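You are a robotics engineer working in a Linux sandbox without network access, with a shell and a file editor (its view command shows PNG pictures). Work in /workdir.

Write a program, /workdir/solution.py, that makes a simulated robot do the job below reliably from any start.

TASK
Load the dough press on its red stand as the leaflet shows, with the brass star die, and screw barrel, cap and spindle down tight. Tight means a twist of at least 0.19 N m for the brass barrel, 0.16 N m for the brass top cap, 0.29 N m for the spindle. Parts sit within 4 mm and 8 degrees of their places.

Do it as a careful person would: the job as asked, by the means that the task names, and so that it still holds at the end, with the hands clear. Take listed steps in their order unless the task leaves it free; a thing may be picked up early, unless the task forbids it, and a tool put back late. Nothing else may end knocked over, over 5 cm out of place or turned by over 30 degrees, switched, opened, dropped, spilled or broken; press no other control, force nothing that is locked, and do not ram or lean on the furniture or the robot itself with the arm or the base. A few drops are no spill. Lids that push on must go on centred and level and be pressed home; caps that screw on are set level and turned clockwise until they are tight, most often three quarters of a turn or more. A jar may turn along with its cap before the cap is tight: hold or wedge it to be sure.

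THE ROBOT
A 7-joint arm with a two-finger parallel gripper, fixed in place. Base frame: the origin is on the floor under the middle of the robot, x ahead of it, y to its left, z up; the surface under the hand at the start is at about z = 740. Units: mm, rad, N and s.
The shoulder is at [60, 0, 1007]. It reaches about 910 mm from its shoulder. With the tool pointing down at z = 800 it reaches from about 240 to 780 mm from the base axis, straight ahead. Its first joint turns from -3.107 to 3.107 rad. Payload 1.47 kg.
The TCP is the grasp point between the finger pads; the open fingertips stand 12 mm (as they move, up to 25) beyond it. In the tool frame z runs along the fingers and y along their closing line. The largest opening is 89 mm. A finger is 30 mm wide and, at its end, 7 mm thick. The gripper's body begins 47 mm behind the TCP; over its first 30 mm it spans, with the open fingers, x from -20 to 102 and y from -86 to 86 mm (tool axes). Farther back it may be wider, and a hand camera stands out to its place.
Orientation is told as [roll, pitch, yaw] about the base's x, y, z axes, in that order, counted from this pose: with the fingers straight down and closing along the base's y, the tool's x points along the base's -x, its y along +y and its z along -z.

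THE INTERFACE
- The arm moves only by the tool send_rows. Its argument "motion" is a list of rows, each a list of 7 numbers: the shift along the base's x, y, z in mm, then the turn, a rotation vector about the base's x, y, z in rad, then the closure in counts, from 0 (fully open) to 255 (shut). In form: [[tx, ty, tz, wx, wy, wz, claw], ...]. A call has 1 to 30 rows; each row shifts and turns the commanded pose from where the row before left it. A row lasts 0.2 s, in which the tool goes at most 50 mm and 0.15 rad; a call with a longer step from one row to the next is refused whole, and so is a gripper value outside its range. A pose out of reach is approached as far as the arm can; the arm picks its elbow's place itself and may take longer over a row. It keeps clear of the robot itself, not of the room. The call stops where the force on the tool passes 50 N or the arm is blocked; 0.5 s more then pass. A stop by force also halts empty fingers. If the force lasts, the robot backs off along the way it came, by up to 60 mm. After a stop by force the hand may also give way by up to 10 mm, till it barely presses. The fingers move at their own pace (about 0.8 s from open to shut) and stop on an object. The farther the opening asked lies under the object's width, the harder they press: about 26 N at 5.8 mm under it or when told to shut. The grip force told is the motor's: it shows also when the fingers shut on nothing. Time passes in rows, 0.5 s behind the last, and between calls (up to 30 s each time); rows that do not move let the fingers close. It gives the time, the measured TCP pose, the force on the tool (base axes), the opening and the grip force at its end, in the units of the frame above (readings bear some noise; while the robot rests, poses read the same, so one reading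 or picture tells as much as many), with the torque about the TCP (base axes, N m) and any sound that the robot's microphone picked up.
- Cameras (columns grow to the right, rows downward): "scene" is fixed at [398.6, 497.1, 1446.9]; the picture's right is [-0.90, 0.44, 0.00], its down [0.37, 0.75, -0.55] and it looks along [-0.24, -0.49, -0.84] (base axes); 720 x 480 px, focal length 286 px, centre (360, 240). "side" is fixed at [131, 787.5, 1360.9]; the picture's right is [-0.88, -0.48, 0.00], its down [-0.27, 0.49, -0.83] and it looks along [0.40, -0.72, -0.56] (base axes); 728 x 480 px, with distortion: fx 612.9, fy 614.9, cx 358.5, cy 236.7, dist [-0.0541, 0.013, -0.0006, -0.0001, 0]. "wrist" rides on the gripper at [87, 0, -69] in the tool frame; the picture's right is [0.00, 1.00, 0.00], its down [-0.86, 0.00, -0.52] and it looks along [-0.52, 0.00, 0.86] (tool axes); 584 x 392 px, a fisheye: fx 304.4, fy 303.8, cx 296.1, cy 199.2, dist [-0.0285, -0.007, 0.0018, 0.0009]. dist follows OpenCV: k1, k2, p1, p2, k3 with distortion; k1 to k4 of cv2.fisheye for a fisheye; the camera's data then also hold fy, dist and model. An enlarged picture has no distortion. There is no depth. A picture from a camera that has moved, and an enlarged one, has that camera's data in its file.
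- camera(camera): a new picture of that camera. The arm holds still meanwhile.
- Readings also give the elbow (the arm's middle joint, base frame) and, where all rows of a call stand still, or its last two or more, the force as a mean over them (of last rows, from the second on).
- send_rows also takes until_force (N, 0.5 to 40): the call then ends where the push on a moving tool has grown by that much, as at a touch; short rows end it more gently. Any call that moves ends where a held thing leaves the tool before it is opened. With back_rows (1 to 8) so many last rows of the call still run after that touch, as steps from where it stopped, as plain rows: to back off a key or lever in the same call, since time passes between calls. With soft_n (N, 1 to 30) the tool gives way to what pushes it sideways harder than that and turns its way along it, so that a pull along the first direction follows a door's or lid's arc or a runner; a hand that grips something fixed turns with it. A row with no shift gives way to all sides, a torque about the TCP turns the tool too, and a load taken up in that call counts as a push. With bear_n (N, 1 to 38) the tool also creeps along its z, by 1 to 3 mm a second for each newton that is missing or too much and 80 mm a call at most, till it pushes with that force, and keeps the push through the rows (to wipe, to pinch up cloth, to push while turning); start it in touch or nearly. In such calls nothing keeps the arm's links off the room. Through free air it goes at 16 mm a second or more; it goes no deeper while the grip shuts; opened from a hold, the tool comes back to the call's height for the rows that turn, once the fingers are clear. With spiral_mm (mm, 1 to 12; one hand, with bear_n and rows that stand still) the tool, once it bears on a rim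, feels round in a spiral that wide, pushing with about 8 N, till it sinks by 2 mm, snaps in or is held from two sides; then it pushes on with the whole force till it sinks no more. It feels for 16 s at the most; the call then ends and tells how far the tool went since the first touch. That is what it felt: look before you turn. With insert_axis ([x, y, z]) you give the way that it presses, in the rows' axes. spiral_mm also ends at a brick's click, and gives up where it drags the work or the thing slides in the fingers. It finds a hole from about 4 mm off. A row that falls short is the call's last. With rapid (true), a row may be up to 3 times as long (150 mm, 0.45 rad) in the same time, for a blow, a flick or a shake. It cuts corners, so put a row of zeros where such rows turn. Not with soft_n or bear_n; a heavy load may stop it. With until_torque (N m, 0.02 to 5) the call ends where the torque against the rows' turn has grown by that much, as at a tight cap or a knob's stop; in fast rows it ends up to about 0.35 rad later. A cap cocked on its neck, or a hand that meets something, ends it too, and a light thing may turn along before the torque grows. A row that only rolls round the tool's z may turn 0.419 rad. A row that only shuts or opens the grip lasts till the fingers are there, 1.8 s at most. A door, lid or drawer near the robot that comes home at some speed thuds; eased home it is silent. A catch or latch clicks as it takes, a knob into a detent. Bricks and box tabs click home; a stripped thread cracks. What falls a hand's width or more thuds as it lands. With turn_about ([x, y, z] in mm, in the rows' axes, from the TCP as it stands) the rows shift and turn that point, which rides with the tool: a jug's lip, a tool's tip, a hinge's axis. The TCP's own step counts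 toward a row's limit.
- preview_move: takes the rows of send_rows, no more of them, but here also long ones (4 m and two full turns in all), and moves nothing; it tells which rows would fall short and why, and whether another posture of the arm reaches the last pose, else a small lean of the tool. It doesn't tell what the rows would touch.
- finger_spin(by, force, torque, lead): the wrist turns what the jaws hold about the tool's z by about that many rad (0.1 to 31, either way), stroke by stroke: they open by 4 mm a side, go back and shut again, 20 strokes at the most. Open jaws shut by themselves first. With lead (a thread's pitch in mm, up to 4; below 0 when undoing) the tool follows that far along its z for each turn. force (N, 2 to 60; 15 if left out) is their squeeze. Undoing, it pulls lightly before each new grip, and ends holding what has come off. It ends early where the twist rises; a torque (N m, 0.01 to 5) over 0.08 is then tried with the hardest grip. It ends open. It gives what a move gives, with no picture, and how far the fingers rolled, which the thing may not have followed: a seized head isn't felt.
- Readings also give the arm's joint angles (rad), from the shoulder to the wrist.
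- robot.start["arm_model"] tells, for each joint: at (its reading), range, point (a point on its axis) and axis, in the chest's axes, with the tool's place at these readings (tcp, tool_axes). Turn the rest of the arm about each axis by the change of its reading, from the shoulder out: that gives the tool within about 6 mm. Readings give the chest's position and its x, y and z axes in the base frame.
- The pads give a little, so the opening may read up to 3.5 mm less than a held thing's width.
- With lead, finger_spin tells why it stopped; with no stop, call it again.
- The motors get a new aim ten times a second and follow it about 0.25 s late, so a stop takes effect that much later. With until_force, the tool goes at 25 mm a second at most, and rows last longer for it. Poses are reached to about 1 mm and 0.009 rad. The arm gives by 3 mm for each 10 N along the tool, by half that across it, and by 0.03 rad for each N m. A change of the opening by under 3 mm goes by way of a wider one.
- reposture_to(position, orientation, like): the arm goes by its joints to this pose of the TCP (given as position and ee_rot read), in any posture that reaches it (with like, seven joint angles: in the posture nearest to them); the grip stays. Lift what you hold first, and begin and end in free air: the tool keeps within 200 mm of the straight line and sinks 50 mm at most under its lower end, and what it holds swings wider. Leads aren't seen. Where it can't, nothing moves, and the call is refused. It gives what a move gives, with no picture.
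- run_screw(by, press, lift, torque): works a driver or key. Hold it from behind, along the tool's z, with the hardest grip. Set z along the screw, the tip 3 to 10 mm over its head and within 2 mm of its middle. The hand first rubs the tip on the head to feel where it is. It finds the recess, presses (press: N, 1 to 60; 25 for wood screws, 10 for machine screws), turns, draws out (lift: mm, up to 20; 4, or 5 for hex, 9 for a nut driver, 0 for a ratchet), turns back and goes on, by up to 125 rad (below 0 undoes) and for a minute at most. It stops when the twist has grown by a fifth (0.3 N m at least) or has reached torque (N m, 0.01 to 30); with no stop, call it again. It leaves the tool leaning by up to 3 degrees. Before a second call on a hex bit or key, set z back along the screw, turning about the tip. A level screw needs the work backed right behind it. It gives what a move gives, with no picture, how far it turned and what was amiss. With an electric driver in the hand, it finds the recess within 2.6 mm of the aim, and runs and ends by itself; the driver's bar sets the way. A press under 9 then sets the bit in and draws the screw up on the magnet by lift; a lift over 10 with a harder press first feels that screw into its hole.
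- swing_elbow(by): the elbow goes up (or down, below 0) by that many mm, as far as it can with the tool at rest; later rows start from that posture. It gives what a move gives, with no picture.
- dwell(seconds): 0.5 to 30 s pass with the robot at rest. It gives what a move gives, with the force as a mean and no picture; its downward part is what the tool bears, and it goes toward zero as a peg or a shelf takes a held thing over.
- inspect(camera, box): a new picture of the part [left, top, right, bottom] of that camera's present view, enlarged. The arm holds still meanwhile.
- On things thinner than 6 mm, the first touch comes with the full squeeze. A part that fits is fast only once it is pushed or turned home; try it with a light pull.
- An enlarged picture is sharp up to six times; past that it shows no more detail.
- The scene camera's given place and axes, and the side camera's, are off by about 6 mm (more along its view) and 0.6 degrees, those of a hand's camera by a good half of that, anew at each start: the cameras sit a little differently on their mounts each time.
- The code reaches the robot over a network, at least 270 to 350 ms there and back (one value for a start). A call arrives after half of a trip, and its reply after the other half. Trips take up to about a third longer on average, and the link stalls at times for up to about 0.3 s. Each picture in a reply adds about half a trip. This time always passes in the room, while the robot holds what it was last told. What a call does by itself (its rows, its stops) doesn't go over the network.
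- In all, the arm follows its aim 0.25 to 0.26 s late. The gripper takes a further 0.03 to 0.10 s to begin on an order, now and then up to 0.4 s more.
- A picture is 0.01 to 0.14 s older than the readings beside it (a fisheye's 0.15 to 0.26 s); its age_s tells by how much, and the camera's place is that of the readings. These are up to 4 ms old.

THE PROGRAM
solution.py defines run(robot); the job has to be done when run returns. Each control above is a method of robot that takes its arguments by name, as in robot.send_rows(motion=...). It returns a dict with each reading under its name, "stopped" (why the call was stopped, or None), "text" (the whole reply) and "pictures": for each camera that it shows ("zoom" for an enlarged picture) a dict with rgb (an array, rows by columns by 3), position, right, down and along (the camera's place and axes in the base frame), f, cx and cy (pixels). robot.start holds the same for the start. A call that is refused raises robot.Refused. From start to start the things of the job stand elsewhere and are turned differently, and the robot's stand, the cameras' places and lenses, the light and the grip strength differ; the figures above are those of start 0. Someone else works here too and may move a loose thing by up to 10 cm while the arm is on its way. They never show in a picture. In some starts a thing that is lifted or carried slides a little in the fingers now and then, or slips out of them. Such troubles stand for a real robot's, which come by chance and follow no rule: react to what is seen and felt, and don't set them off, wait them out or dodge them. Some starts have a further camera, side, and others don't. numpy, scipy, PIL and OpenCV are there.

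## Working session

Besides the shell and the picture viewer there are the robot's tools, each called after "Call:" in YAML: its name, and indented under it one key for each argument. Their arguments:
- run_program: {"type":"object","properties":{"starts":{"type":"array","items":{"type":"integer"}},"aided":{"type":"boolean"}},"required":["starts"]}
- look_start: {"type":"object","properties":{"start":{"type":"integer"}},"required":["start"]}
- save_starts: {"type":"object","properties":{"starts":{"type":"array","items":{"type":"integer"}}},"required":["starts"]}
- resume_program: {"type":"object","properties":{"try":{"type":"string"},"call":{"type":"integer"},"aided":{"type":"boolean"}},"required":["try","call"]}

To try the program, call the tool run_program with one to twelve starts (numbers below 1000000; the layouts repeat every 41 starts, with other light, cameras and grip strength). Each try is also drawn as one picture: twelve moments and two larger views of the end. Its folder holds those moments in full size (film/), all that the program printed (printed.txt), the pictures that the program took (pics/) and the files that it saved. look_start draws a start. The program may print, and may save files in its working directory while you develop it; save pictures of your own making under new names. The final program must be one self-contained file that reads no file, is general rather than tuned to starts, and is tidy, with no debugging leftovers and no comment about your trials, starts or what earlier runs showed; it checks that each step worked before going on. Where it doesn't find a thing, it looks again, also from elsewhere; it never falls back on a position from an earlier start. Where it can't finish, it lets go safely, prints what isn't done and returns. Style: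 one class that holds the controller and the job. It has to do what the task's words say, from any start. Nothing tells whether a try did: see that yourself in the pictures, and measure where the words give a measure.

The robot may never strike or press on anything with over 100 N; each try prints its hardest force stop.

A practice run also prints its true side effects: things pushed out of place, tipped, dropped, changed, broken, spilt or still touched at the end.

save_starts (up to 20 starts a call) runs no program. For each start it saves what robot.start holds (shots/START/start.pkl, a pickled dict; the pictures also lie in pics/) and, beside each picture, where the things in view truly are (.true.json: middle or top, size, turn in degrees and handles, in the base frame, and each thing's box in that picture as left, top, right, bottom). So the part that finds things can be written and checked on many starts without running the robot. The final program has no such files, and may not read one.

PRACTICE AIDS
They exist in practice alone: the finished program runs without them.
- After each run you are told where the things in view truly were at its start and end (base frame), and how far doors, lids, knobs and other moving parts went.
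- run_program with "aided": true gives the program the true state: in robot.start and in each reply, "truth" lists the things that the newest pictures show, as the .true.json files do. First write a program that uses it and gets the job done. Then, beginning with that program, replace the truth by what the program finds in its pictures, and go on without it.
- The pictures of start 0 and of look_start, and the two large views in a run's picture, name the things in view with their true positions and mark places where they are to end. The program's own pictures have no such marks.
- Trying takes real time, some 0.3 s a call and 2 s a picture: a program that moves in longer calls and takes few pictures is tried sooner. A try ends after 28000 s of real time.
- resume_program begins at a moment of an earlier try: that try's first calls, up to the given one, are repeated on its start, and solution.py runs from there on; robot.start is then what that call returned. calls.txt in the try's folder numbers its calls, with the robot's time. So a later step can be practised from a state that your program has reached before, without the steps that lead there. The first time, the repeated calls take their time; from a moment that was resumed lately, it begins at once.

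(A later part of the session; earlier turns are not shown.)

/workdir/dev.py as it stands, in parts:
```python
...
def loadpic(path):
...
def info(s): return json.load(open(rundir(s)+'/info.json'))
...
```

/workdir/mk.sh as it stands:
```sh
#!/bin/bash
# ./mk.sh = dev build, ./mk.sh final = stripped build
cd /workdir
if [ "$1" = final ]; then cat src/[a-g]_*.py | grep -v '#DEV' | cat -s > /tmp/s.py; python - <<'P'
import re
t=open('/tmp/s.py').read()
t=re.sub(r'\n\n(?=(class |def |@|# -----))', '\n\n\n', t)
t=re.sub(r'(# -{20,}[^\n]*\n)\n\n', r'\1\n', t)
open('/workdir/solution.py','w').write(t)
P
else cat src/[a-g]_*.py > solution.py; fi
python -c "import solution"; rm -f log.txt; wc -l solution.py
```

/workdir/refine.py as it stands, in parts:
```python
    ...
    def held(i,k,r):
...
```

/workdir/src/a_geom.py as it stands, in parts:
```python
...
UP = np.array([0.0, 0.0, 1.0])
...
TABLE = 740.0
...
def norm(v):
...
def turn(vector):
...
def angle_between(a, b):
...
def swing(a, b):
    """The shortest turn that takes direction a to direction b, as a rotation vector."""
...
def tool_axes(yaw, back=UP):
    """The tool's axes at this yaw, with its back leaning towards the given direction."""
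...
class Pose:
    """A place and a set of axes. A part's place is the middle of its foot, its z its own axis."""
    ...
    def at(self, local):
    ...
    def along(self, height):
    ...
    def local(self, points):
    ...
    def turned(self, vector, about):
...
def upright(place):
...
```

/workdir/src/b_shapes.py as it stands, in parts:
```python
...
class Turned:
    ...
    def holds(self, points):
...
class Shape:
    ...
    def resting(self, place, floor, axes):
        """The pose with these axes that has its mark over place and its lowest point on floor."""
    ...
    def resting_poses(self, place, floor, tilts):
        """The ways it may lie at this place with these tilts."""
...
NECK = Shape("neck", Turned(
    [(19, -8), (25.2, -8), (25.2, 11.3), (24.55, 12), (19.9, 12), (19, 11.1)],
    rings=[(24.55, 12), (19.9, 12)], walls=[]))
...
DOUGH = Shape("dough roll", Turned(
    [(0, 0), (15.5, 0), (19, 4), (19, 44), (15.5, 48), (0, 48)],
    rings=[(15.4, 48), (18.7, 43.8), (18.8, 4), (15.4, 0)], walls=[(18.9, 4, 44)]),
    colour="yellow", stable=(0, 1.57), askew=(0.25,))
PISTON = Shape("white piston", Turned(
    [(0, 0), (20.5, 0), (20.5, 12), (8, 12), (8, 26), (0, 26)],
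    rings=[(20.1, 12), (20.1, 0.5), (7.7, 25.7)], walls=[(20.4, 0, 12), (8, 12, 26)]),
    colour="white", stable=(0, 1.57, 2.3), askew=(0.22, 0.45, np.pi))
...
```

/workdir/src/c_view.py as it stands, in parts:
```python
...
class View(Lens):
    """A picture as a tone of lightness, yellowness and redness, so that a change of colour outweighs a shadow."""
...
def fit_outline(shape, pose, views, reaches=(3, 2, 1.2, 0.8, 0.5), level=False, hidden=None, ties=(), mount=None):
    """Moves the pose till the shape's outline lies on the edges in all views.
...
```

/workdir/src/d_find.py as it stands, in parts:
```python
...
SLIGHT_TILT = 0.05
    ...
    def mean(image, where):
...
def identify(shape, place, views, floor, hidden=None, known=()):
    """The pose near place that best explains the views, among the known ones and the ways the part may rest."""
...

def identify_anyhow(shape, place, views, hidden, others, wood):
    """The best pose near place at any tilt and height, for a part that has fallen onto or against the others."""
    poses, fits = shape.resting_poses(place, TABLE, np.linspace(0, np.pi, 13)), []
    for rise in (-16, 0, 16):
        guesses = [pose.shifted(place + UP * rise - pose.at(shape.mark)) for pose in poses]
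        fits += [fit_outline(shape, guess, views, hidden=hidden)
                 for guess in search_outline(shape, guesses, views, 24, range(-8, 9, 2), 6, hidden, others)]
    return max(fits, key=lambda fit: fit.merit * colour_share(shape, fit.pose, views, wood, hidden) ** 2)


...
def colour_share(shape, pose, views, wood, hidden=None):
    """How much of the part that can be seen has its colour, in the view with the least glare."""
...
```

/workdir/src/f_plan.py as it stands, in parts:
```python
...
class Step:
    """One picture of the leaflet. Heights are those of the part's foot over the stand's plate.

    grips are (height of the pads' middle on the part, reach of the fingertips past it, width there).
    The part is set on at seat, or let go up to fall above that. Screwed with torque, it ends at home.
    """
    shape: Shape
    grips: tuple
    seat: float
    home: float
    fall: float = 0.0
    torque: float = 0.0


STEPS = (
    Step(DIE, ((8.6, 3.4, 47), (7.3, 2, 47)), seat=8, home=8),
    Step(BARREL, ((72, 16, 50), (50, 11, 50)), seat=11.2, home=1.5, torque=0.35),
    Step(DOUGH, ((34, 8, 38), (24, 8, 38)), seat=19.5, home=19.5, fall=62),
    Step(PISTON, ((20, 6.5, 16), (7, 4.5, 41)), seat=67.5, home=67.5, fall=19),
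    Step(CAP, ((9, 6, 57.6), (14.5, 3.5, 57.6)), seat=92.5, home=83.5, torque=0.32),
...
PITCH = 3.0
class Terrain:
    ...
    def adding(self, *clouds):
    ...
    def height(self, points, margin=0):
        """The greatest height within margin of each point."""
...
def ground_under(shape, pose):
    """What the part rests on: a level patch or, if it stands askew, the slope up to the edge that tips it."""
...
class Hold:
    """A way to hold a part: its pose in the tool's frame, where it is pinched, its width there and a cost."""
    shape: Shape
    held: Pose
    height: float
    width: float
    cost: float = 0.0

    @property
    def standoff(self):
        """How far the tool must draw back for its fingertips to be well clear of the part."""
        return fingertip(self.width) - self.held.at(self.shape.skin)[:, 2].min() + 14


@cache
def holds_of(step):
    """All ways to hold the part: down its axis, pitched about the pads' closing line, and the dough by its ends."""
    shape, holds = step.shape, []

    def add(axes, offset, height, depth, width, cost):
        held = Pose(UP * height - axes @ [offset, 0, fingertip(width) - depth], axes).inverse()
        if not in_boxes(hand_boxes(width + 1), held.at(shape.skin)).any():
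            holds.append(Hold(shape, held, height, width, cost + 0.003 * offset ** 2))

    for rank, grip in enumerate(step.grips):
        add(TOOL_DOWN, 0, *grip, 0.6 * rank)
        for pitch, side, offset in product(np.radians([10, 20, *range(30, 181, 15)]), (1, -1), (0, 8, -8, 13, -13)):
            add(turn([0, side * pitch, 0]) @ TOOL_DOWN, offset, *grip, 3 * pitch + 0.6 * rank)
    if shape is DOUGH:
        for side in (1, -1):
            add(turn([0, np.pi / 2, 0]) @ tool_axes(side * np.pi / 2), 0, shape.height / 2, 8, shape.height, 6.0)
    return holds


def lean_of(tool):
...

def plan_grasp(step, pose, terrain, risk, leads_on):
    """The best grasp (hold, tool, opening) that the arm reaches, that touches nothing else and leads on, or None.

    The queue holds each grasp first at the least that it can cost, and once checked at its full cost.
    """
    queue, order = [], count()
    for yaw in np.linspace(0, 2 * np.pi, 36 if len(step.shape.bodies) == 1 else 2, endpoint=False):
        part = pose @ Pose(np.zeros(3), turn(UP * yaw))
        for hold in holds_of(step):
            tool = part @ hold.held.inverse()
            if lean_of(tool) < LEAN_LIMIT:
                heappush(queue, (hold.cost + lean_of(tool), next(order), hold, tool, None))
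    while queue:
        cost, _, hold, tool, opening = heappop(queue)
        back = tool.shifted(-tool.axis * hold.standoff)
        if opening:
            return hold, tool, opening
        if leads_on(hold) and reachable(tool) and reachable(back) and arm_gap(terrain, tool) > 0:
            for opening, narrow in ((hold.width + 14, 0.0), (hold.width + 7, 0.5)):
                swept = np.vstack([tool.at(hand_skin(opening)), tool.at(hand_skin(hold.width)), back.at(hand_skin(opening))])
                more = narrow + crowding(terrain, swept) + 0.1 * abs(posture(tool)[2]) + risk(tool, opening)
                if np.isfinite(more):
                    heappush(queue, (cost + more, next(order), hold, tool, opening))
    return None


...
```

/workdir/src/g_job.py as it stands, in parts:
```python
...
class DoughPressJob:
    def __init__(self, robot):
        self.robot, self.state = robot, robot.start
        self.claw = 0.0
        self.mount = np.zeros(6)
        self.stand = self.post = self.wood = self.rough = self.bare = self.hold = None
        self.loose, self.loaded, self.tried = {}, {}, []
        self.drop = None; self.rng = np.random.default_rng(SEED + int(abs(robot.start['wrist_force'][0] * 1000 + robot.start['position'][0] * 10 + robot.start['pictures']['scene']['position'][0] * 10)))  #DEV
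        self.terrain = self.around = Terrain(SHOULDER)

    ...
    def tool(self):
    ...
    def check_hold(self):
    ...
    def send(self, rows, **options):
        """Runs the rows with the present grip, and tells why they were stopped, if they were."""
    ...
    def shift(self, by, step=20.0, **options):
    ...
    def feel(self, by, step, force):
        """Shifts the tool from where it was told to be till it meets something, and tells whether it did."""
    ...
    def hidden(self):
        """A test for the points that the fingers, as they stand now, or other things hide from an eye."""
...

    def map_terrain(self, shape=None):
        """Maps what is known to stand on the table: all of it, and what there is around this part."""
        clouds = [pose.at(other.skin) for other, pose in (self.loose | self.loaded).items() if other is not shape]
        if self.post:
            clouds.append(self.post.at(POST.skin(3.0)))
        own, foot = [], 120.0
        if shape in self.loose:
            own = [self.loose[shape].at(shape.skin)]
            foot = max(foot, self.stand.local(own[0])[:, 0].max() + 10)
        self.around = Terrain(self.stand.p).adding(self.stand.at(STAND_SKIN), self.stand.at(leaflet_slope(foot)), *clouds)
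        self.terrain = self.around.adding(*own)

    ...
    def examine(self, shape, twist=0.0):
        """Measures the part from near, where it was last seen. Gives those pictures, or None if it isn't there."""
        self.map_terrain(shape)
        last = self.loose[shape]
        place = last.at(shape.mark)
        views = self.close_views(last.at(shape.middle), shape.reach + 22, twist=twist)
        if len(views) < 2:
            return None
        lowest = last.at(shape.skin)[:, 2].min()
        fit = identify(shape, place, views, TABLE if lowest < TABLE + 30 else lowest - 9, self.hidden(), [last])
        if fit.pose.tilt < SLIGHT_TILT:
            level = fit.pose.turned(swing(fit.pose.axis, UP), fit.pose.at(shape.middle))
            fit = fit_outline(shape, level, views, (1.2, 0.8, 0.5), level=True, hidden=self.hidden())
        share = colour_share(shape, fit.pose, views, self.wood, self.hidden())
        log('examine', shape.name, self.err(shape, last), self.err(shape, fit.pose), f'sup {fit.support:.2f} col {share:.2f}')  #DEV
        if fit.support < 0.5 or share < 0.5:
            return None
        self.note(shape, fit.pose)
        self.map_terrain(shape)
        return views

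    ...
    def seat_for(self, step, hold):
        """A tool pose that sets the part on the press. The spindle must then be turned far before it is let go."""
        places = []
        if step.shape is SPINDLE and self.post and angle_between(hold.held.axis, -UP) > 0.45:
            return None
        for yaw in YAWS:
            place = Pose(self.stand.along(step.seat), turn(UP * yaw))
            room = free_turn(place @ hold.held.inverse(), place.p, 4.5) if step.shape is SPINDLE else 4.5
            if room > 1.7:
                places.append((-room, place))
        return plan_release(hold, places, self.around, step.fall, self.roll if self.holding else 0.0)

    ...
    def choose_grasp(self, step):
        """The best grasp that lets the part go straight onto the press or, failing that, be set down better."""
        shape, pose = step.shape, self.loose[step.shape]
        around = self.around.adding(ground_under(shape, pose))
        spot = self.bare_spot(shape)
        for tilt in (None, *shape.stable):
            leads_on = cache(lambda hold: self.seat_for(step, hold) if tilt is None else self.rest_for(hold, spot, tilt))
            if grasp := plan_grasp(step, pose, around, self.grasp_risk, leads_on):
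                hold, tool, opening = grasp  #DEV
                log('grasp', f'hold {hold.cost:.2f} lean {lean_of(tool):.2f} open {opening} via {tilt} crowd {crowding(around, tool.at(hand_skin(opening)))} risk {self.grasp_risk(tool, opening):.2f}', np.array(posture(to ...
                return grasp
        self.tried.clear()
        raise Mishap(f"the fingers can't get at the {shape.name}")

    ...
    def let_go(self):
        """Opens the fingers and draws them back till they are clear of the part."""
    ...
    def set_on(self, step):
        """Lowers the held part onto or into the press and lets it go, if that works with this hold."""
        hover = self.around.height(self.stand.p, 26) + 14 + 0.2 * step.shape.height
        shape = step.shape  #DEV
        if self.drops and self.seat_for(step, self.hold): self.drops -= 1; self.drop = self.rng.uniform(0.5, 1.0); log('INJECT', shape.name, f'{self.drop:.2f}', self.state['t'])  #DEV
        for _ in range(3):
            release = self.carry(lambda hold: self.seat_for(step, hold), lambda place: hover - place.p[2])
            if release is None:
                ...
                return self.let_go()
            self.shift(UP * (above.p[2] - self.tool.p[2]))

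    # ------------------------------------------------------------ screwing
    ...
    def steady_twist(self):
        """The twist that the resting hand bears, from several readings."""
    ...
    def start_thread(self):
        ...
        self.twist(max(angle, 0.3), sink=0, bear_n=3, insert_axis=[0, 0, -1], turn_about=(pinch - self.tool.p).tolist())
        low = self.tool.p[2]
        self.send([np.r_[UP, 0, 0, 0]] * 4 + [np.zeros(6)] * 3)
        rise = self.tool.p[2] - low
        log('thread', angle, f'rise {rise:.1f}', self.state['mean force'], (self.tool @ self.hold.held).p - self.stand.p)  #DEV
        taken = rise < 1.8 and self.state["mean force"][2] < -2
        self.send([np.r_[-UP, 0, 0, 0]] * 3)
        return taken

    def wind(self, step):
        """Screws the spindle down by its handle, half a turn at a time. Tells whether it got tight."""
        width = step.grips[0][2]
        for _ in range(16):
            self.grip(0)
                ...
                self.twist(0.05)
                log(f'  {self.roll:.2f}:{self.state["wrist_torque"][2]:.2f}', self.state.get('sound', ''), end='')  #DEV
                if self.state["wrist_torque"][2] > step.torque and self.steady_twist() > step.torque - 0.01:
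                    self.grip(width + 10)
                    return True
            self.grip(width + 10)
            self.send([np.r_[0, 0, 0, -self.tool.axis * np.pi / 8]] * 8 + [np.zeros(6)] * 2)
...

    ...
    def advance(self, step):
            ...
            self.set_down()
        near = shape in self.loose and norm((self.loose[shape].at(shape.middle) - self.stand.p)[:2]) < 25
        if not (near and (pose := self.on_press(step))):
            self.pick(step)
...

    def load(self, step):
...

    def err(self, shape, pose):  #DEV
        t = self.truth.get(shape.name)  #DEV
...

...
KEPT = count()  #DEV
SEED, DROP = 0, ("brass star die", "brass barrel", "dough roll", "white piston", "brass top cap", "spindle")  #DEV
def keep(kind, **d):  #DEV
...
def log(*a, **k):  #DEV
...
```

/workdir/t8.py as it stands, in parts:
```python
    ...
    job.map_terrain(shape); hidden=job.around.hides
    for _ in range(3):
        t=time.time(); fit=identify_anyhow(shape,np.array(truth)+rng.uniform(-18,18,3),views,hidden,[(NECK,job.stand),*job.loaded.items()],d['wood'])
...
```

```bash
cd /workdir; grep -h "^thread" runs/0*/log.txt | cut -c1-110 | tail -40; for r in runs/02[2-9]_start*; do l=$(grep -E "^  -?[0-9]\.[0-9]+:" $r/log.txt 2>/dev/null | sed 's/ steady \[[^]]*\]/ S/g; s/on press.*//; s/TRUTH.*//; s/  */ /g'); [ -n "$l" ] && echo "$r $l" | cut -c1-260; done
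```

```text
thread 4.5 rise 0.0 [-5.85, 2.85, -3.14] [ -0.66   0.11 104.45]
thread 4.5 rise 0.0 [4.8, 4.8, -3.75] [  1.49   0.46 103.8 ]
thread 4.5 rise 0.1 [2.13, 0.6, -6.59] [  0.7   0.3 103.6]
thread 4.5 rise 0.0 [-0.06, 0.12, -8.65] [  0.36   0.07 104.01]
thread 4.5 rise 0.0 [0.88, 2.23, -4.35] [  0.67   0.75 103.51]
thread 4.5 rise 0.0 [8.33, 4.25, -5.17] [  0.16   0.35 103.76]
thread 4.5 rise 0.0 [-2.46, -0.24, -7.24] [ -1.4    0.17 104.12]
thread 4.5 rise 0.0 [1.14, -2.22, -4.86] [ -0.85  -0.69 104.  ]
thread 4.5 rise 0.0 [7.67, -7.27, -4.38] [  0.76  -0.3  104.17]
thread 4.5 rise 0.0 [1.94, 3.58, -4.31] [  0.42   0.39 103.37]
thread 4.5 rise 0.0 [7.01, 5.56, -3.2] [  0.87   0.75 103.72]
thread 4.5 rise 0.1 [-0.69, 3.1, -1.41] [ -0.26   0.62 103.17]
thread 4.5 rise 0.1 [0.81, 3.24, -3.35] [  0.16   0.68 104.55]
runs/023_start3  0.87:0.13 0.92:0.14 0.97:0.17 1.02:0.19 1.06:0.18 1.11:0.21 1.16:0.19 1.21:0.22 1.25:0.25 1.30:0.27 1.35:0.27 1.40:0.28 1.45:0.29 1.50:0.35 1.54:0.35 1.59:0.39 1.64:0.38 1.69:0.43 
runs/024_start0  0.89:0.11 0.94:0.09 0.99:0.14 1.03:0.12 1.08:0.19 1.13:0.17 1.18:0.20 1.23:0.22 1.28:0.24 1.33:0.23 1.38:0.30 1.42:0.28 1.47:0.28 1.52:0.33 1.57:0.34 1.62:0.37 1.67:0.39 1.72:0.41 
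runs/024_start1  0.98:0.12 1.03:0.17 1.08:0.16 1.13:0.13 1.18:0.18 1.23:0.21 1.28:0.25 1.32:0.20 1.38:0.26 1.43:0.27 1.48:0.28 1.52:0.30 1.57:0.33 1.62:0.37 1.67:0.35 1.72:0.39 1.77:0.41 
runs/024_start2  1.44:0.14 1.48:0.11 1.53:0.15 1.58:0.12 1.63:0.12 1.67:0.14 1.72:0.16 1.77:0.19 1.82:0.19 1.86:0.21 1.91:0.22 1.96:0.21 2.01:0.22 2.05:0.23 2.10:0.23 2.15:0.24 2.19:0.47 
runs/026_start2  0.74:0.11 0.78:0.16 0.83:0.18 0.88:0.14 0.93:0.18 0.97:0.23 1.02:0.17 1.07:0.22 1.11:0.27 1.16:0.26 1.21:0.29 1.26:0.30 1.31:0.29 1.35:0.36 1.40:0.32 1.45:0.34 1.49:0.42 S 1.54:0.41 S 1.59:0.40 1.63:0.47 S
runs/026_start4  0.81:0.14 0.85:0.14 0.90:0.12 0.95:0.16 1.00:0.21 1.05:0.20 1.10:0.19 1.15:0.26 1.20:0.27 1.25:0.29 1.29:0.33 1.35:0.32 1.39:0.34 1.45:0.36 1.49:0.35 1.54:0.41 S 1.59:0.41 S 1.64:0.43 S
runs/027_start10  1.36:0.12 1.41:0.12 1.46:0.12 1.51:0.03 1.55:0.16 1.60:0.16 1.66:0.15 1.70:0.17 1.75:0.22 1.80:0.20 1.85:0.19 1.90:0.20 1.95:0.25 2.00:0.21 2.05:0.24 2.10:0.25 2.15:0.24 2.19:0.60 S
runs/027_start13  0.93:0.11 0.98:0.13 1.02:0.19 1.07:0.20 1.12:0.16 1.17:0.19 1.22:0.18 1.27:0.23 1.32:0.21 1.37:0.30 1.42:0.28 1.47:0.30 1.52:0.36 1.56:0.36 1.61:0.38 1.67:0.40 1.71:0.41 S 1.76:0.42 S 1.81:0.44 S 1.86:0.48 S
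runs/027_start19  0.83:0.13 0.89:0.14 0.93:0.17 0.98:0.17 1.02:0.19 1.07:0.19 1.12:0.21 1.17:0.21 1.21:0.22 1.26:0.30 1.31:0.31 1.36:0.31 1.40:0.30 1.45:0.34 1.49:0.33 1.54:0.39 1.59:0.39 1.64:0.42 S 1.68:0.43 S
runs/027_start20  0.74:0.11 0.79:0.13 0.84:0.16 0.89:0.14 0.94:0.15 0.99:0.20 1.03:0.20 1.08:0.21 1.13:0.22 1.18:0.26 1.23:0.31 1.28:0.32 1.33:0.29 1.38:0.33 1.43:0.38 1.48:0.39 1.53:0.34 1.58:0.37 1.63:0.47 S 1.67:0.48 S
runs/027_start9  0.91:0.12 0.96:0.15 1.01:0.14 1.06:0.14 1.11:0.18 1.15:0.21 1.20:0.21 1.25:0.23 1.29:0.27 1.35:0.26 1.40:0.29 1.44:0.32 1.49:0.33 1.54:0.40 1.58:0.41 S 1.63:0.45 S 1.68:0.41 S 1.73:0.41 S 1.77:0.45 S
runs/029_start14  1.44:0.10 1.49:0.11 1.53:0.11 1.58:0.11 1.63:0.14 1.68:0.16 1.73:0.20 1.77:0.18 1.82:0.17 1.87:0.19 1.92:0.18 1.97:0.19 2.02:0.22 2.06:0.23 2.11:0.24 2.16:0.26 2.20:0.42 S
runs/029_start6  0.75:0.10 0.80:0.14 0.85:0.13 0.90:0.18 0.95:0.18 1.00:0.21 1.05:0.24 1.09:0.23 1.15:0.23 1.19:0.25 1.24:0.30 1.29:0.30 1.34:0.33 1.38:0.34 1.44:0.35 1.49:0.38 1.53:0.45 S 1.58:0.34 1.63:0.44 S 1.68:0.44 S
```

```bash
cd /workdir; ls runs/029_start14 | head -20; tail -22 runs/029_start14/log.txt | cut -c1-420; tail -30 runs/029_start14/calls.txt | cut -c1-220; python - <<'P'
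import pickle
s=pickle.load(open('shots/7/start.pkl','rb'))
m=s['arm_model']
print(m if not isinstance(m,dict) else {k:(v if k!='joints' else [j['range'] for j in v]) for k,v in m.items()})
P
```

```text
calls.txt
film
film.png
held_001.pkl
held_002.pkl
held_004.pkl
held_005.pkl
held_006.pkl
held_007.pkl
held_009.pkl
held_010.pkl
held_011.pkl
held_012.pkl
log.txt
pics
printed.txt
solution.py
table_000.pkl
table_003.pkl
table_008.pkl
gripped 64.6 [0.67 0.78 0.21] [0.4, -0.2, -0.4] [ 0.76  0.33 -0.71  2.4  -0.34  0.73 -0.92]
held tied 0.78 2.9 slid 0.83 3.3 -2.5 -> [-0.55 -0.13 -1.72] 2.9 [-0.2 -3.0 1.4 t3/1]
held tied 0.66 3.9 slid 0.83 2.9 -2.2 -> [-2.25 -0.1   2.02] 2.9 [0.3 -0.7 -1.9 t3/4]
held tied 0.91 0.3 level 0.85 -> [ 0.04  0.11 -0.19] 0.3 [0.1 -1.0 -1.3 t0/1]
set down spindle 0 lean 1.05 [547.32   1.36  -2.28] [386.18 351.96   0.  ]
set on short -2.0 [  82.22 -169.28  -54.45] True [0.5, 0.6, 0.9] 64.6
examine spindle [0.3 -1.3 -1.7 t0/0] [0.5 -0.4 0.8 t0/0] sup 0.80 col 0.61
grasp hold 0.00 lean 0.00 open 78 via None crowd 0.0 risk 0.00 [531.83   0.96  -1.34]
elbow [232.3, 165.8, 1186.3] [ 0.97  0.84 -1.15  1.53  0.79  1.29  0.96] -> [239.9, 53.6, 1238.5] [ 0.35  0.51 -0.21  1.57  0.11  1.07  1.34] None [540.66   1.07   1.41]
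pregrasp [0.3 -0.1 1.1 t0/0] 0.85 [0.4 -0.3 0.8 t0/0] 0.84
gripped 64.0 [-0.92  0.64 -0.56] [-0.3, 0.2, -0.2] [-0.03  0.58  0.24  1.62 -0.16  0.96 -1.24]
held tied 0.90 0.3 level 0.86 -> [-0.08  0.43  0.68] 0.3 [-0.2 -0.0 1.1 t0/1]
set on short -0.2 [  0.43   0.28 105.47] True [0.6, 1.3, -0.7] 64.0
thread 4.5 rise 0.1 [-0.69, 3.1, -1.41] [ -0.26   0.62 103.17]
STOP stopped in row 4: the force on the tool passed its limit at 50 N (the readings are from after the stop); the commanded pose is now the measured one 2478.1 [568.7, 267.7, 1021.1] [1.3, 0.8, 7.0]
STOP stopped in row 5: the held thing left the tool; the commanded pose is now the measured one 2483.3 [571.1, 266.1, 1023.2] [0.1, 0.4, -0.9]
MISHAP the spindle slipped out 2483.3
TRUTH {'brass star die': ([570.0, 270.0, 816.0], None, 67.0), 'dough roll': ([572.0, 269.0, 846.0], None, -122.0), 'white piston': ([570.0, 270.0, 883.0], None, -151.0), 'brass barrel': ([570.0, 270.0, 851.0], None, 120.0), 'brass top cap': ([570.0, 270.0, 898.0], None, 128.0), 'spindle': ([570.0, 270.0, 952.0], None, 163.0)}
on press spindle [ 0.05 -0.15 10.12] tilt 0.5 sup 0.85 col 0.74 [0.2 -0.2 0.4 t0/0]
  1.44:0.10   1.49:0.11   1.53:0.11   1.58:0.11   1.63:0.14   1.68:0.16   1.73:0.20   1.77:0.18   1.82:0.17   1.87:0.19   1.92:0.18   1.97:0.19   2.02:0.22   2.06:0.23   2.11:0.24   2.16:0.26   2.20:0.42  steady [0.4, 0.38, 0.43, 0.39, 0.38]TRUTH {'brass star die': ([570.0, 270.0, 816.0], None, 67.0), 'dough roll': ([572.0, 269.0, 846.0], None, -123.0), 'white piston': ([570.0, 270.0, 883.0], None, -152.0), 'brass ba
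on press spindle [-0.36  0.67  0.38] tilt 0.7 sup 0.74 col 0.66 [-0.2 0.6 0.6 t1/0]
LOADED spindle 2722.7 cpu 343 wall 3513
576 2654.8 s send_rows
577 2657.3 s send_rows
578 2659.8 s send_rows
579 2662.2 s send_rows
580 2664.8 s send_rows
581 2667.3 s send_rows
582 2669.6 s send_rows
583 2672.1 s send_rows
584 2674.5 s send_rows
585 2677.3 s send_rows
586 2679.6 s send_rows
587 2682.1 s send_rows
588 2684.5 s send_rows
589 2686.8 s send_rows
590 2689.2 s send_rows
591 2691.6 s send_rows
592 2694.0 s send_rows
593 2696.5 s send_rows
594 2698.3 s send_rows
595 2700.2 s send_rows
596 2702.1 s send_rows
597 2703.8 s send_rows
598 2705.7 s send_rows
599 2707.8 s send_rows
600 2710.2 s send_rows
601 2714.2 s send_rows
602 2715.3 s inspect
603 2722.7 s send_rows
604 2723.9 s inspect
605 2727.9 s send_rows
{'at': [1.18089, -0.28623, -0.00908, 1.96227, -0.00262, 1.46555, -1.96943], 'range': [[-3.05433, 3.05433], [-2.02458, 2.05949], [-3.05433, 3.05433], [-0.05236, 3.15905], [-3.05433, 3.05433], [-1.65806, 3.10669], [-3.05433, 3.05433]], 'point': [[60.0, 0.0, 0.0], [60.0, 0.0, 0.0], [28.6, -76.5, 281.1], [48.1, -30.1, 295.9], [183.6, 291.2, 337.0], [183.6, 291.2, 337.0], [213.1, 361.3, 240.0]], 'axis': [[0.0, 0.0, 1.0], [-0.925, 0.38, 0.0], [-0.1073, -0.2612, 0.9593], [-0.9216, 0.3881, 0.0026], [0.3857, 0.9166, -0.105], [-0.9217, 0.3878, -0.0001], [0.0001, 0.0, -1.0]], 'slides': [False, False, False, False, False, False, False], 'tcp': [213.1, 361.3, 90.2], 'tool_axes': [[-1.0, -0.0003, -0.0001], [-0.0003, 1.0, 0.0], [0.0001, 0.0, -1.0]]}
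```

```bash
cd /workdir; for r in 024_start2 027_start10 026_start2; do echo == $r; tail -9 runs/$r/log.txt | cut -c1-200; python -c "
import json;d=json.load(open('runs/$r/info.json'));print(d.keys())"; done
```

```text
== 024_start2
grasp hold 0.00 lean 0.00 open 78 via None crowd 0.0 risk 0.00 [571.08   1.05   0.04]
pregrasp [0.7 -0.9 1.3 t0/0] 0.88 [0.5 -0.7 0.9 t0/0] 0.84
gripped 63.9 [ 0.09 -0.24 -0.16] [0.1, -0.3, -0.1] [-0.39  0.73 -0.33  1.39  0.24  1.06 -0.1 ]
held free 0.92 0.5 level 0.86 held 0.92 0.92 0.57 0.73 [-0.5  -0.39 -0.54] 0.0 [-0.4 -0.3 1.0 t0/1]
set on short 0.5 [ -0.41   0.35 106.21] True [-1.3, -0.2, 0.0] 63.9
thread 4.5 rise 0.0 [-0.06, 0.12, -8.65] [  0.36   0.07 104.01]
on press spindle [-0.02 -0.38 10.14] tilt 0.5 sup 0.86 col 0.67 [0.1 -0.8 0.7 t1/0]
  1.44:0.14   1.48:0.11   1.53:0.15   1.58:0.12   1.63:0.12   1.67:0.14   1.72:0.16   1.77:0.19   1.82:0.19   1.86:0.21   1.91:0.22   1.96:0.21   2.01:0.22   2.05:0.23   2.10:0.23   2.15:0.24   2.19:0
LOADED spindle 858.3 cpu 56 wall 528
== 027_start10
grasp hold 0.00 lean 0.00 open 78 via None crowd 0.0 risk 0.00 [457.46   0.83  -0.16]
pregrasp [0.7 -0.4 0.0 t0/0] 0.85 [0.5 -0.4 -0.2 t0/0] 0.83
gripped 63.9 [-0.1   0.38  0.06] [-0.6, 0.1, 0.7] [ 0.29  0.34 -0.21  1.99  0.1   0.82 -0.22]
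held tied 0.93 0.3 level 0.89 -> [-0.48  0.77 -0.71] 0.0 [0.4 0.2 0.7 t0/0]
set on short 0.5 [ -0.02   0.64 106.22] True [0.4, -0.1, 0.5] 63.9
thread 4.5 rise 0.0 [-2.46, -0.24, -7.24] [ -1.4    0.17 104.12]
on press spindle [ 0.21 -0.12  9.78] tilt 0.4 sup 0.85 col 0.72 [0.6 0.1 -0.5 t0/0]
  1.36:0.12   1.41:0.12   1.46:0.12   1.51:0.03   1.55:0.16   1.60:0.16   1.66:0.15   1.70:0.17   1.75:0.22   1.80:0.20   1.85:0.19   1.90:0.20   1.95:0.25   2.00:0.21   2.05:0.24   2.10:0.25   2.15:0
LOADED spindle 941.4 cpu 70 wall 657
== 026_start2
  0.007 steady [0.0, -0.01, -0.02, 0.02, 0.05] 0.008 
  0.105 steady [0.01, -0.01, -0.02, 0.0, -0.02] -0.008 
  0.201 steady [0.02, 0.0, -0.01, -0.01, 0.0] 0.000 
  0.293 steady [0.04, 0.02, 0.02, -0.03, 0.01] 0.012 
  0.391 steady [0.01, -0.01, 0.0, 0.01, 0.0] 0.002 
  0.485 steady [0.01, -0.01, -0.03, 0.02, -0.02] -0.006 
  0.585 steady [-0.03, 0.01, 0.02, 0.01, 0.02] 0.006 
on press spindle [0.08 0.14 0.05] tilt 0.3 sup 0.86 col 0.62 [0.2 -0.3 0.6 t0/0]
LOADED spindle 1143.5 cpu 53 wall 959Traceback (most recent call last):
  File "<string>", line 2, in <module>
    import json;d=json.load(open('runs/024_start2/info.json'));print(d.keys())
                            ~~~~^^^^^^^^^^^^^^^^^^^^^^^^^^^^^
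FileNotFoundError: [Errno 2] No such file or directory: 'runs/024_start2/info.json'
Traceback (most recent call last):
  File "<string>", line 2, in <module>
    import json;d=json.load(open('runs/027_start10/info.json'));print(d.keys())
                            ~~~~^^^^^^^^^^^^^^^^^^^^^^^^^^^^^^
FileNotFoundError: [Errno 2] No such file or directory: 'runs/027_start10/info.json'
Traceback (most recent call last):
  File "<string>", line 2, in <module>
    import json;d=json.load(open('runs/026_start2/info.json'));print(d.keys())
                            ~~~~^^^^^^^^^^^^^^^^^^^^^^^^^^^^^
FileNotFoundError: [Errno 2] No such file or directory: 'runs/026_start2/info.json'
```

```bash
cd /workdir; for r in 026_start2 026_start4; do echo == $r; awk '/on press spindle/{f=1} f' runs/$r/log.txt | sed 's/ steady \[[^]]*\]/ S/g' | tr '\n' '|' | sed 's/  */ /g' | cut -c1-1500; echo; done; grep -n "probe" -A22 runs/026_start2/solution.py | sed -n 1,60p; grep TRUTH runs/029_start14/log.txt | sed 's/.*TRUTH//' | cut -c1-420
```

```text
== 026_start2
on press spindle [-0. -0.11 9.49] tilt 0.5 sup 0.83 col 0.68 [0.1 -0.5 1.1 t0/0]| 0.74:0.11 0.78:0.16 0.83:0.18 0.88:0.14 0.93:0.18 0.97:0.23 1.02:0.17 1.07:0.22 1.11:0.27 1.16:0.26 1.21:0.29 1.26:0.30 1.31:0.29 1.35:0.36 1.40:0.32 1.45:0.34 1.49:0.42 S 1.54:0.41 S 1.59:0.40 1.63:0.47 S|PROBE spindle 64.4 21.1| -1.379 S -0.016 | -1.372 S 0.484 | -1.351 S 0.528 | -1.321 S 0.578 | -1.302 S 0.536 | -1.274 S 0.526 | -1.248 S 0.464 | -1.147 S 0.318 | -1.047 S 0.166 | -0.942 S -0.060 | -0.840 S -0.210 | -0.747 S -0.070 | -0.668 S -0.004 | -0.576 S 0.014 | -0.480 S 0.016 | -0.382 S -0.008 | -0.284 S -0.006 | -0.188 S 0.014 | -0.091 S 0.016 | 0.007 S 0.008 | 0.105 S -0.008 | 0.201 S 0.000 | 0.293 S 0.012 | 0.391 S 0.002 | 0.485 S -0.006 |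 0.585 S 0.006 |on press spindle [0.08 0.14 0.05] tilt 0.3 sup 0.86 col 0.62 [0.2 -0.3 0.6 t0/0]|LOADED spindle 1143.5 cpu 53 wall 959|

== 026_start4
on press spindle [ 0.39 -0.04 9.65] tilt 0.1 sup 0.83 col 0.65 [0.1 -0.3 1.2 t0/0]| 0.81:0.14 0.85:0.14 0.90:0.12 0.95:0.16 1.00:0.21 1.05:0.20 1.10:0.19 1.15:0.26 1.20:0.27 1.25:0.29 1.29:0.33 1.35:0.32 1.39:0.34 1.45:0.36 1.49:0.35 1.54:0.41 S 1.59:0.41 S 1.64:0.43 S|PROBE spindle 64.3 27.8| -1.482 S -0.028 | -1.477 S 0.402 | -1.456 S 0.396 | -1.424 S 0.424 | -1.401 S 0.412 | -1.379 S 0.454 | -1.361 S 0.562 | -1.264 S 0.604 | -1.154 S 0.436 | -1.051 S 0.136 | -0.932 S -0.006 | -0.874 S -0.004 | -0.778 S -0.014 | -0.679 S 0.018 | -0.579 S 0.016 | -0.482 S 0.000 | -0.375 S -0.008 | -0.276 S 0.002 | -0.175 S 0.006 | -0.073 S 0.006 | 0.024 S 0.036 | 0.122 S -0.010 | 0.227 S -0.018 | 0.325 S -0.014 | 0.431 S -0.008 | 0.531 S 0.006 |on press spindle [ 0.37 0.79 -0.18] tilt 1.1 sup 0.85 col 0.53 [0.0 0.6 0.4 t1/0]|LOADED spindle 1191.7 cpu 56 wall 950|

301:        probe = point + unit(np.cross(point - self.given.p, self.given.R[:, 1]))
302:        return norm(self.project(probe) - self.project(point))
303-
304-
305-def sample(image, pixels):
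306-    """The image at these pixels, which come as rows by columns by 2."""
307-    pixels = np.clip(pixels, -9, 9999).astype(np.float32)
308-    return cv2.remap(image, pixels[..., 0], pixels[..., 1], cv2.INTER_LINEAR, borderMode=cv2.BORDER_REPLICATE)
309-
310-
311-class View(Lens):
312-    """A picture, with its edges worked out so that a change of colour counts more than a shadow."""
313-    BINS = 8
314-
315-    def __init__(self, picture, mount=None, blur=1.2):
316-        super().__init__(picture, mount)
317-        self.rgb = cv2.GaussianBlur(picture["rgb"].astype(np.float32), (0, 0), blur)
318-        red, green, blue = np.moveaxis(np.log(self.rgb + 20), -1, 0)
319-        self.light, self.hue = (red + green + blue) / 3, np.dstack([red - green, green - blue])
320-        self.tone = np.dstack([self.light, (red + green) / 2 - blue, 1.5 * (red - green)])
321-        self.maps = {}
322-
323-    def edge_maps(self, step, slack=2):
324-        """For each direction, how surely an edge runs that way nearby, in every step-th pixel."""
--
1428:        if PROBE: self.probe(step, hold)  #DEV
1429-        self.shift(UP * standoff)
1430-        return tight
1431-
1432-    # ------------------------------------------------------------ the steps
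1433-
1434-    def on_press(self, step):
1435-        """The part's pose, if the pictures show it standing upright on the press's axis."""
1436-        shape = step.shape
1437-        self.map_terrain(shape)
1438-        home = upright(self.stand.along(step.home))
1439-        guesses = [home.turned(UP * yaw, home.p) for yaw in (np.arange(0, np.pi, 0.1) if shape is SPINDLE else [0])]
1440-        for twist in (0.0, -0.8):
1441-            views = self.close_views(home.along(shape.height), shape.radius + 16, 0.25 if step.fall else 0.45, twist)
1442-            if len(views) < 2:
1443-                continue
1444-            hidden = self.hidden()
1445-            rises = range(-4, round(step.seat - step.home) + 6)
1446-            fits = [fit_outline(shape, guess, views, hidden=hidden) for guess in search_outline(shape, guesses, views, 3, rises, 2, hidden)]
1447-            fit = max(fits, key=lambda fit: fit.support)
1448-            share = colour_share(shape, fit.pose, views, self.wood, hidden)
1449-            off = fit.pose.at(shape.middle) - home.at(shape.middle)
1450-            log('on press', shape.name, off, f'tilt {np.degrees(fit.pose.tilt):.1f} sup {fit.support:.2f} col {share:.2f}', self.err(shape, fit.pose))  #DEV
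--
1524:    def probe(self, step, hold):  #DEV
1525-        self.grip(hold.width + 10)  #DEV
1526-        if step.shape is SPINDLE and self.roll > 0: self.send([np.r_[0, 0, 0, -self.tool.axis * np.pi / 8]] * 8 + [np.zeros(6)] * 2)  #DEV
1527-        elif self.roll > 1.5: self.send([np.r_[0, 0, 0, -self.tool.axis * np.pi / 8]] * 4 + [np.zeros(6)] * 2)  #DEV
1528-        self.grip(0); log('\nPROBE', step.shape.name, self.state['opening'], self.state['grip_force'])  #DEV
1529-        for k in range(26 if step.shape is SPINDLE else 7):  #DEV
1530-            log(f'  {self.roll:.3f}', end=''); T = self.steady_twist(); log(f' {T:.3f}', self.state.get('sound', ''))  #DEV
1531-            if T > 0.9: break  #DEV
1532-            self.twist(0.025 if k < 6 else 0.1); log(self.state.get('sound', ''), end='')  #DEV
1533-        self.grip(hold.width + 10)  #DEV
1534-
 {'brass star die': ([570.0, 270.0, 816.0], None, 67.0), 'dough roll': ([572.0, 269.0, 846.0], None, -122.0), 'white piston': ([570.0, 270.0, 883.0], None, -151.0), 'brass barrel': ([570.0, 270.0, 851.0], None, 120.0), 'brass top cap': ([570.0, 270.0, 898.0], None, 128.0), 'spindle': ([426.0, -91.0, 748.0], None, -18.0)}
 {'brass star die': ([570.0, 270.0, 816.0], None, 67.0), 'dough roll': ([572.0, 269.0, 846.0], None, -122.0), 'white piston': ([570.0, 270.0, 883.0], None, -151.0), 'brass barrel': ([570.0, 270.0, 851.0], None, 120.0), 'brass top cap': ([570.0, 270.0, 898.0], None, 128.0), 'spindle': ([426.0, -91.0, 748.0], None, -18.0)}
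 {'brass star die': ([570.0, 270.0, 816.0], None, 67.0), 'dough roll': ([572.0, 269.0, 846.0], None, -122.0), 'white piston': ([570.0, 270.0, 883.0], None, -151.0), 'brass barrel': ([570.0, 270.0, 851.0], None, 120.0), 'brass top cap': ([570.0, 270.0, 898.0], None, 128.0), 'spindle': ([570.0, 270.0, 952.0], None, 163.0)}
 {'brass star die': ([570.0, 270.0, 816.0], None, 67.0), 'dough roll': ([572.0, 269.0, 846.0], None, -123.0), 'white piston': ([570.0, 270.0, 883.0], None, -152.0), 'brass barrel': ([570.0, 270.0, 851.0], None, 120.0), 'brass top cap': ([570.0, 270.0, 899.0], None, 128.0), 'spindle': ([570.0, 270.0, 942.0], None, -8.0)}
```

```bash
cd /workdir; cp -r src src_bak_1; python - <<'P'
import re
def sub(path, a, b):
    t=open(path).read(); assert t.count(a)==1,(path,a,t.count(a)); open(path,'w').write(t.replace(a,b))
f='src/f_plan.py'; g='src/g_job.py'; d='src/d_find.py'
sub(f,'''    grips are (height of the pads' middle on the part, reach of the fingertips past it, width there).
''','''    grips are (height of the pads' middle on the part, reach of the fingertips past it, width there);
    by_faces is such a grip on the part's flat faces, for when it lies.
''')
sub(f,'''    torque: float = 0.0

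''','''    torque: float = 0.0
    by_faces: tuple = ()

''')
sub(f,'home=19.5, fall=62),','home=19.5, fall=62, by_faces=(24, 8, 48)),')
sub(f,'home=67.5, fall=19),','home=67.5, fall=19, by_faces=(6, -9.5, 12)),')
sub(f,'''down its axis, pitched about the pads' closing line, and the dough by its ends."""''','''down its axis, pitched about the pads' closing line, and by its faces."""''')
sub(f,'offset, *grip, 3 * pitch + 0.6 * rank)','offset, *grip, 0.6 * rank)')
sub(f,'''    if shape is DOUGH:
        for side in (1, -1):
            add(turn([0, np.pi / 2, 0]) @ tool_axes(side * np.pi / 2), 0, shape.height / 2, 8, shape.height, 6.0)
''','''    if step.by_faces:
        for side in (1, -1):
            add(turn([0, np.pi / 2, 0]) @ tool_axes(side * np.pi / 2), 0, *step.by_faces, 1.3)
''')
sub(f,'''    cost: float = 0.0

    @property
    def standoff''','''    cost: float = 0.0

    @property
    def pitch(self):
        return angle_between(self.held.axis, -UP)

    @property
    def standoff''')
sub(f,'''def plan_grasp(step, pose, terrain, risk, leads_on):
    """The best grasp (hold, tool, opening) that the arm reaches, that touches nothing else and leads on, or None.

    The queue holds''','''def plan_grasp(step, pose, tilt, terrain, risk, leads_on):
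    """The best grasp (hold, tool, opening) that the arm reaches, that touches nothing else and leads on, or None.

    tilt is that at which the part is to be let go.
    The queue holds''')
sub(f,'''                heappush(queue, (hold.cost + lean_of(tool), next(order), hold, tool, None))''','''                heappush(queue, (hold.cost + lean_of(tool) + 3 * abs(hold.pitch - tilt), next(order), hold, tool, None))''')
sub(f,'((hold.width + 14, 0.0), (hold.width + 7, 0.5))','((max(hold.width + 14, 36), 0.0), (hold.width + 7, 0.5))')
sub(g,'plan_grasp(step, pose, around,','plan_grasp(step, pose, tilt or 0.0, around,')
sub(g,'angle_between(hold.held.axis, -UP) > 0.45','hold.pitch > 0.45')
sub(g,'''        around = self.around.adding(ground_under(shape, pose))
        spot''','''        if shape is PISTON and self.on_axis(pose.along(6), 8) and 0.7 < pose.tilt < 2.4:
            # Jammed on edge in the barrel's mouth, it swivels square as the pads close on its faces.
            pose = pose.turned(swing(pose.axis, pose.axis * [1, 1, 0]), pose.along(6))
        around = self.around.adding(ground_under(shape, pose))
        spot''')
sub(g,'''    def map_terrain(self, shape=None):''','''    def on_axis(self, point, within):
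        return norm((point - self.stand.p)[:2]) < within

    def map_terrain(self, shape=None):''')
sub(g,'''        near = shape in self.loose and norm((self.loose[shape].at(shape.middle) - self.stand.p)[:2]) < 25
''','''        near = shape in self.loose and self.on_axis(self.loose[shape].at(shape.middle), 25)
''')
sub(g,'''        lowest = last.at(shape.skin)[:, 2].min()
        fit = identify(shape, place, views, TABLE if lowest < TABLE + 30 else lowest - 9, self.hidden(), [last])
        if fit.pose.tilt < SLIGHT_TILT:
            level = fit.pose.turned(swing(fit.pose.axis, UP), fit.pose.at(shape.middle))
            fit = fit_outline(shape, level, views, (1.2, 0.8, 0.5), level=True, hidden=self.hidden())
        share = colour_share(shape, fit.pose, views, self.wood, self.hidden())
''','''        hidden, lowest = self.hidden(), last.at(shape.skin)[:, 2].min()
        fit = identify(shape, place, views, TABLE if lowest < TABLE + 30 else lowest - 9, hidden, [last])
        share = colour_share(shape, fit.pose, views, self.wood, hidden)
        if lowest > TABLE + 30 or (fit.support < 0.5 < share):
            others = [(NECK, self.stand), *self.loaded.items()]
            fit = identify_anyhow(shape, place, views, hidden, others, self.wood, fit)
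            share = colour_share(shape, fit.pose, views, self.wood, hidden)
        if fit.pose.tilt < SLIGHT_TILT:
            level = fit.pose.turned(swing(fit.pose.axis, UP), fit.pose.at(shape.middle))
            fit = fit_outline(shape, level, views, (1.2, 0.8, 0.5), level=True, hidden=hidden)
''')
sub(d,'''def identify_anyhow(shape, place, views, hidden, others, wood):
    """The best pose near place at any tilt and height, for a part that has fallen onto or against the others."""
    poses, fits = shape.resting_poses(place, TABLE, np.linspace(0, np.pi, 13)), []''','''def identify_anyhow(shape, place, views, hidden, others, wood, to_beat):
    """The best pose near place at any tilt and height, for a part that has fallen onto or against the others."""
    poses, fits = shape.resting_poses(place, TABLE, np.linspace(0, np.pi, 13)), [to_beat]''')
sub(g,'''        low = self.tool.p[2]
        self.send([np.r_[UP, 0, 0, 0]] * 4 + [np.zeros(6)] * 3)
        rise = self.tool.p[2] - low
        log('thread', angle, f'rise {rise:.1f}', self.state['mean force'], (self.tool @ self.hold.held).p - self.stand.p)  #DEV
        taken = rise < 1.8 and self.state["mean force"][2] < -2
        self.send([np.r_[-UP, 0, 0, 0]] * 3)
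        return taken
''','''        low = self.tool.p[2]
        for _ in range(6):
            self.send([np.r_[UP, 0, 0, 0]] * 2 + [np.zeros(6)] * 3)
            log('thread', angle, f'rise {self.tool.p[2] - low:.1f}', self.state['mean force'], (self.tool @ self.hold.held).p - self.stand.p, self.roll)  #DEV
            self.check_hold()
            if self.tool.p[2] > low + 2.5:
                return False
            if self.state["mean force"][2] < -3.5:
                break
        self.send([np.r_[-UP, 0, 0, 0]] * 2)
        return True
''')
sub(g,'''            self.shift(UP * (above.p[2] - self.tool.p[2]))
''','''            if self.feel(UP * (above.p[2] - self.tool.p[2]), 5, 14) and self.state["wrist_force"][2] < -6:
                self.feel(-UP * 4, 2, 25)
                return self.let_go()
''')
sub(g,'''                log(f'  {self.roll:.2f}:{self.state["wrist_torque"][2]:.2f}', self.state.get('sound', ''), end='')  #DEV
                if self.state["wrist_torque"][2] > step.torque and self.steady_twist() > step.torque - 0.01:
''','''                log(f'  {self.roll:.2f}:{self.state["wrist_torque"][2]:.2f}', self.state.get('sound', ''), end='')  #DEV
                self.trace.append((self.roll, *self.state['wrist_torque'], *self.state['wrist_force'], self.state['opening'], self.state['grip_force'], *self.state['position']))  #DEV
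                if self.state["wrist_torque"][2] > step.torque and self.steady_twist() > step.torque - 0.01:
                    if PROBE: self.probe()  #DEV
''')
sub(g,'''        self.drop = None; self.rng''','''        self.trace = []; self.drop = None; self.rng''')
sub(g,'''    def err(self, shape, pose):  #DEV''','''    def probe(self):  #DEV
        for way in [1] * 2 + [-1] * 10 + [1] * 10:  #DEV
            self.send([np.r_[-UP * PITCH / 6.283, -UP] * 0.03 * way] + [np.zeros(6)] * 3)  #DEV
            self.trace.append((self.roll, *self.state['wrist_torque'], *self.state['wrist_force'], self.state['opening'], self.state['grip_force'], *self.state['position']))  #DEV
        np.savetxt('trace.txt', np.array(self.trace), fmt='%.2f')  #DEV
    def err(self, shape, pose):  #DEV''')
sub(g,'''SEED, DROP = 0, ("brass star die", "brass barrel", "dough roll", "white piston", "brass top cap", "spindle")  #DEV''','''SEED, DROP, PROBE = 0, (), True  #DEV''')
P
python -c "
import pickle;s=pickle.load(open('shots/7/start.pkl','rb'));print(s.keys())"; ./mk.sh; sed -i 's/d\[.wood.\])$/d["wood"],Fit(upright([0,0,0])))/' t8.py; grep -n "identify_anyhow" t8.py
```

```text
dict_keys(['stopped', 'text', 't', 'position', 'ee_rot', 'wrist_force', 'wrist_torque', 'opening', 'grip_force', 'joint angles', 'elbow', 'chest position', 'chest axes', 'pictures', 'arm_model'])
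1676 solution.py
12:        t=time.time(); fit=identify_anyhow(shape,np.array(truth)+rng.uniform(-18,18,3),views,hidden,[(NECK,job.stand),*job.loaded.items()],d["wood"],Fit(upright([0,0,0])))
```

```bash
cd /workdir; cat > t9.py <<'P'
from dev import *
class R: 
    start=pickle.load(open('/workdir/shots/7/start.pkl','rb'))
rng=np.random.default_rng(0)
for r in ('runs/029_start5','runs/029_start6','runs/029_start14','runs/029_start11'):
    d=pickle.load(open(f'{r}/table_000.pkl','rb')); stand=Pose(*d['stand'])
    fs=sorted(glob.glob(f'{r}/pics/*_zoom.png'))
    def aim(f):
        j=json.load(open(f[:-4]+'.json')); p=np.array(j['position']); a=np.array(j['along']); 
        t=(stand.p-p)[:2]@a[:2]/(a[:2]@a[:2]); q=p+t*a
        return norm((q-stand.p)[:2]), q[2]-stand.p[2], t
    aims=[aim(f) for f in fs]
    cases=[(0,[fs[2],fs[6]])]
    for k,h in ((2,95.5),(3,67.5),(4,93.5)):
        c=[i for i in range(8,len(fs)-1) if all(aims[j][0]<6 and abs(aims[j][1]-h)<8 and 170<aims[j][2]<260 for j in (i,i+1))]
        if c: cases.append((k,fs[c[0]:c[0]+2])); 
        if c and k==2: cases.append((4,fs[c[0]:c[0]+2]))
    for k,ff in cases:
        views=[View(loadpic(f),d['mount']) for f in ff]
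        job=DoughPressJob(R); job.stand=stand; shape=STEPS[k].shape
        for st in STEPS[:k]: job.loaded[st.shape]=upright(job.stand.along(st.home))
        job.map_terrain(shape); hidden=job.around.hides
        place=shape.resting(stand.p, job.around.height(stand.p,26)-12,np.eye(3)).at(shape.mark)
        others=[(NECK,job.stand),*job.loaded.items()]
        f0=identify(shape,place,views,job.around.height(stand.p,26)-21,hidden)
        fit=identify_anyhow(shape,place,views,hidden,others,d['wood'],f0)
        pen=np.mean(np.any([b.holds(p.local(fit.pose.at(shape.skin))) for s,p in others for b in s.bodies],axis=0))
        print(r[-7:],shape.name,os.path.basename(ff[0]),(fit.pose.p-stand.p).round(),f't{np.degrees(fit.pose.tilt):.0f} sup {f0.support:.2f} {fit.support:.2f} col {colour_share(shape,fit.pose,views,d["wood"],hidden):.2f} pen {pen:.2f}')
P
python t9.py; cat >> t8.py <<'P'
        print('   pen',np.mean(np.any([b.holds(p.local(fit.pose.at(shape.skin))) for s_,p in [(NECK,job.stand),*job.loaded.items()] for b in s_.bodies],axis=0)))
P
sed -i 's/for _ in range(3)/for _ in range(1)/' t8.py; python t8.py
```

```text
_start5 brass star die 011_zoom.png [-6. -5.  4.] t12 sup 0.69 0.55 col 0.30 pen 0.12
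_start6 brass star die 010_zoom.png [-7. -5.  6.] t12 sup 0.66 0.60 col 0.33 pen 0.09
start14 brass star die 010_zoom.png [ -7. -12.  -6.] t29 sup 0.62 0.56 col 0.33 pen 0.19
start11 brass star die 010_zoom.png [-6. -5.  5.] t12 sup 0.63 0.55 col 0.26 pen 0.12
5 [-0.693 -0.263  0.395] 62.93939515455206 0.7681504487991333 0.9151366353034973 8.451969385147095
   pen 0.0043859649122807015
15 [0.52  0.112 0.682] 107.61603473658107 0.6477195024490356 0.9824772477149963 8.127871990203857
   pen 0.0
11 [0.294 0.164 0.215] 0.9617669052837006 0.9932432174682617 0.9889295697212219 7.849910020828247
   pen 0.008583690987124463
16 [0.103 0.46  0.119] 0.1866605067072299 0.9660544395446777 0.9713296890258789 7.964657783508301
   pen 0.027896995708154508
```

```bash
cd /workdir; cat zm.py; ls runs/027_start9/pics/*zoom.png | wc -l; python zm.py runs/027_start9 26 58 2>&1 | tail -3; cat runs/027_start9/pics/$(ls runs/027_start9/pics | grep zoom.json | sed -n 40p)
```

```text
import cv2,glob,sys
from mont import mont
r=sys.argv[1]; f=[x for x in sorted(glob.glob(f'runs/{r}*/pics/*.png')) if '/000_' not in x]
a=int(sys.argv[2]) if len(sys.argv)>2 else 0; b=int(sys.argv[3]) if len(sys.argv)>3 else 999
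f=f[a:b]; ims=[]
for x in f:
    i=cv2.imread(x); s=400/max(i.shape[:2]); i=cv2.resize(i,None,fx=s,fy=s,interpolation=cv2.INTER_AREA); cv2.putText(i,x.split('/')[-1][:3],(3,15),0,.5,(0,255,255),1); ims.append(i)
cv2.imwrite('v/m1.png',mont(ims,min(5,len(ims)))); print(len(f))
0
  File "/workdir/mont.py", line 3, in mont
    h=max(i.shape[0] for i in ims); W=max(i.shape[1] for i in ims)
ValueError: max() iterable argument is emptyls: cannot access 'runs/027_start9/pics/*zoom.png': No such file or directory
ls: cannot access 'runs/027_start9/pics': No such file or directory
cat: runs/027_start9/pics/: No such file or directory
```

```bash
cd /workdir; for r in runs/02[5-9]*; do echo $r $(ls $r/pics/*zoom.png 2>/dev/null | wc -l); done; df -h /workdir | tail -1
```

```text
runs/025_start2 0
runs/026_start2 0
runs/026_start4 0
runs/027_start10 0
runs/027_start13 0
runs/027_start19 0
runs/027_start20 0
runs/027_start24 0
runs/027_start26 0
runs/027_start7 0
runs/027_start9 0
runs/028_start7 0
runs/029_start11 88
runs/029_start12 19
runs/029_start14 163
runs/029_start15 129
runs/029_start16 88
runs/029_start5 129
runs/029_start6 172
runs/029_start8 162
/dev/vda        252G  2.3G   79G   3% /
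```

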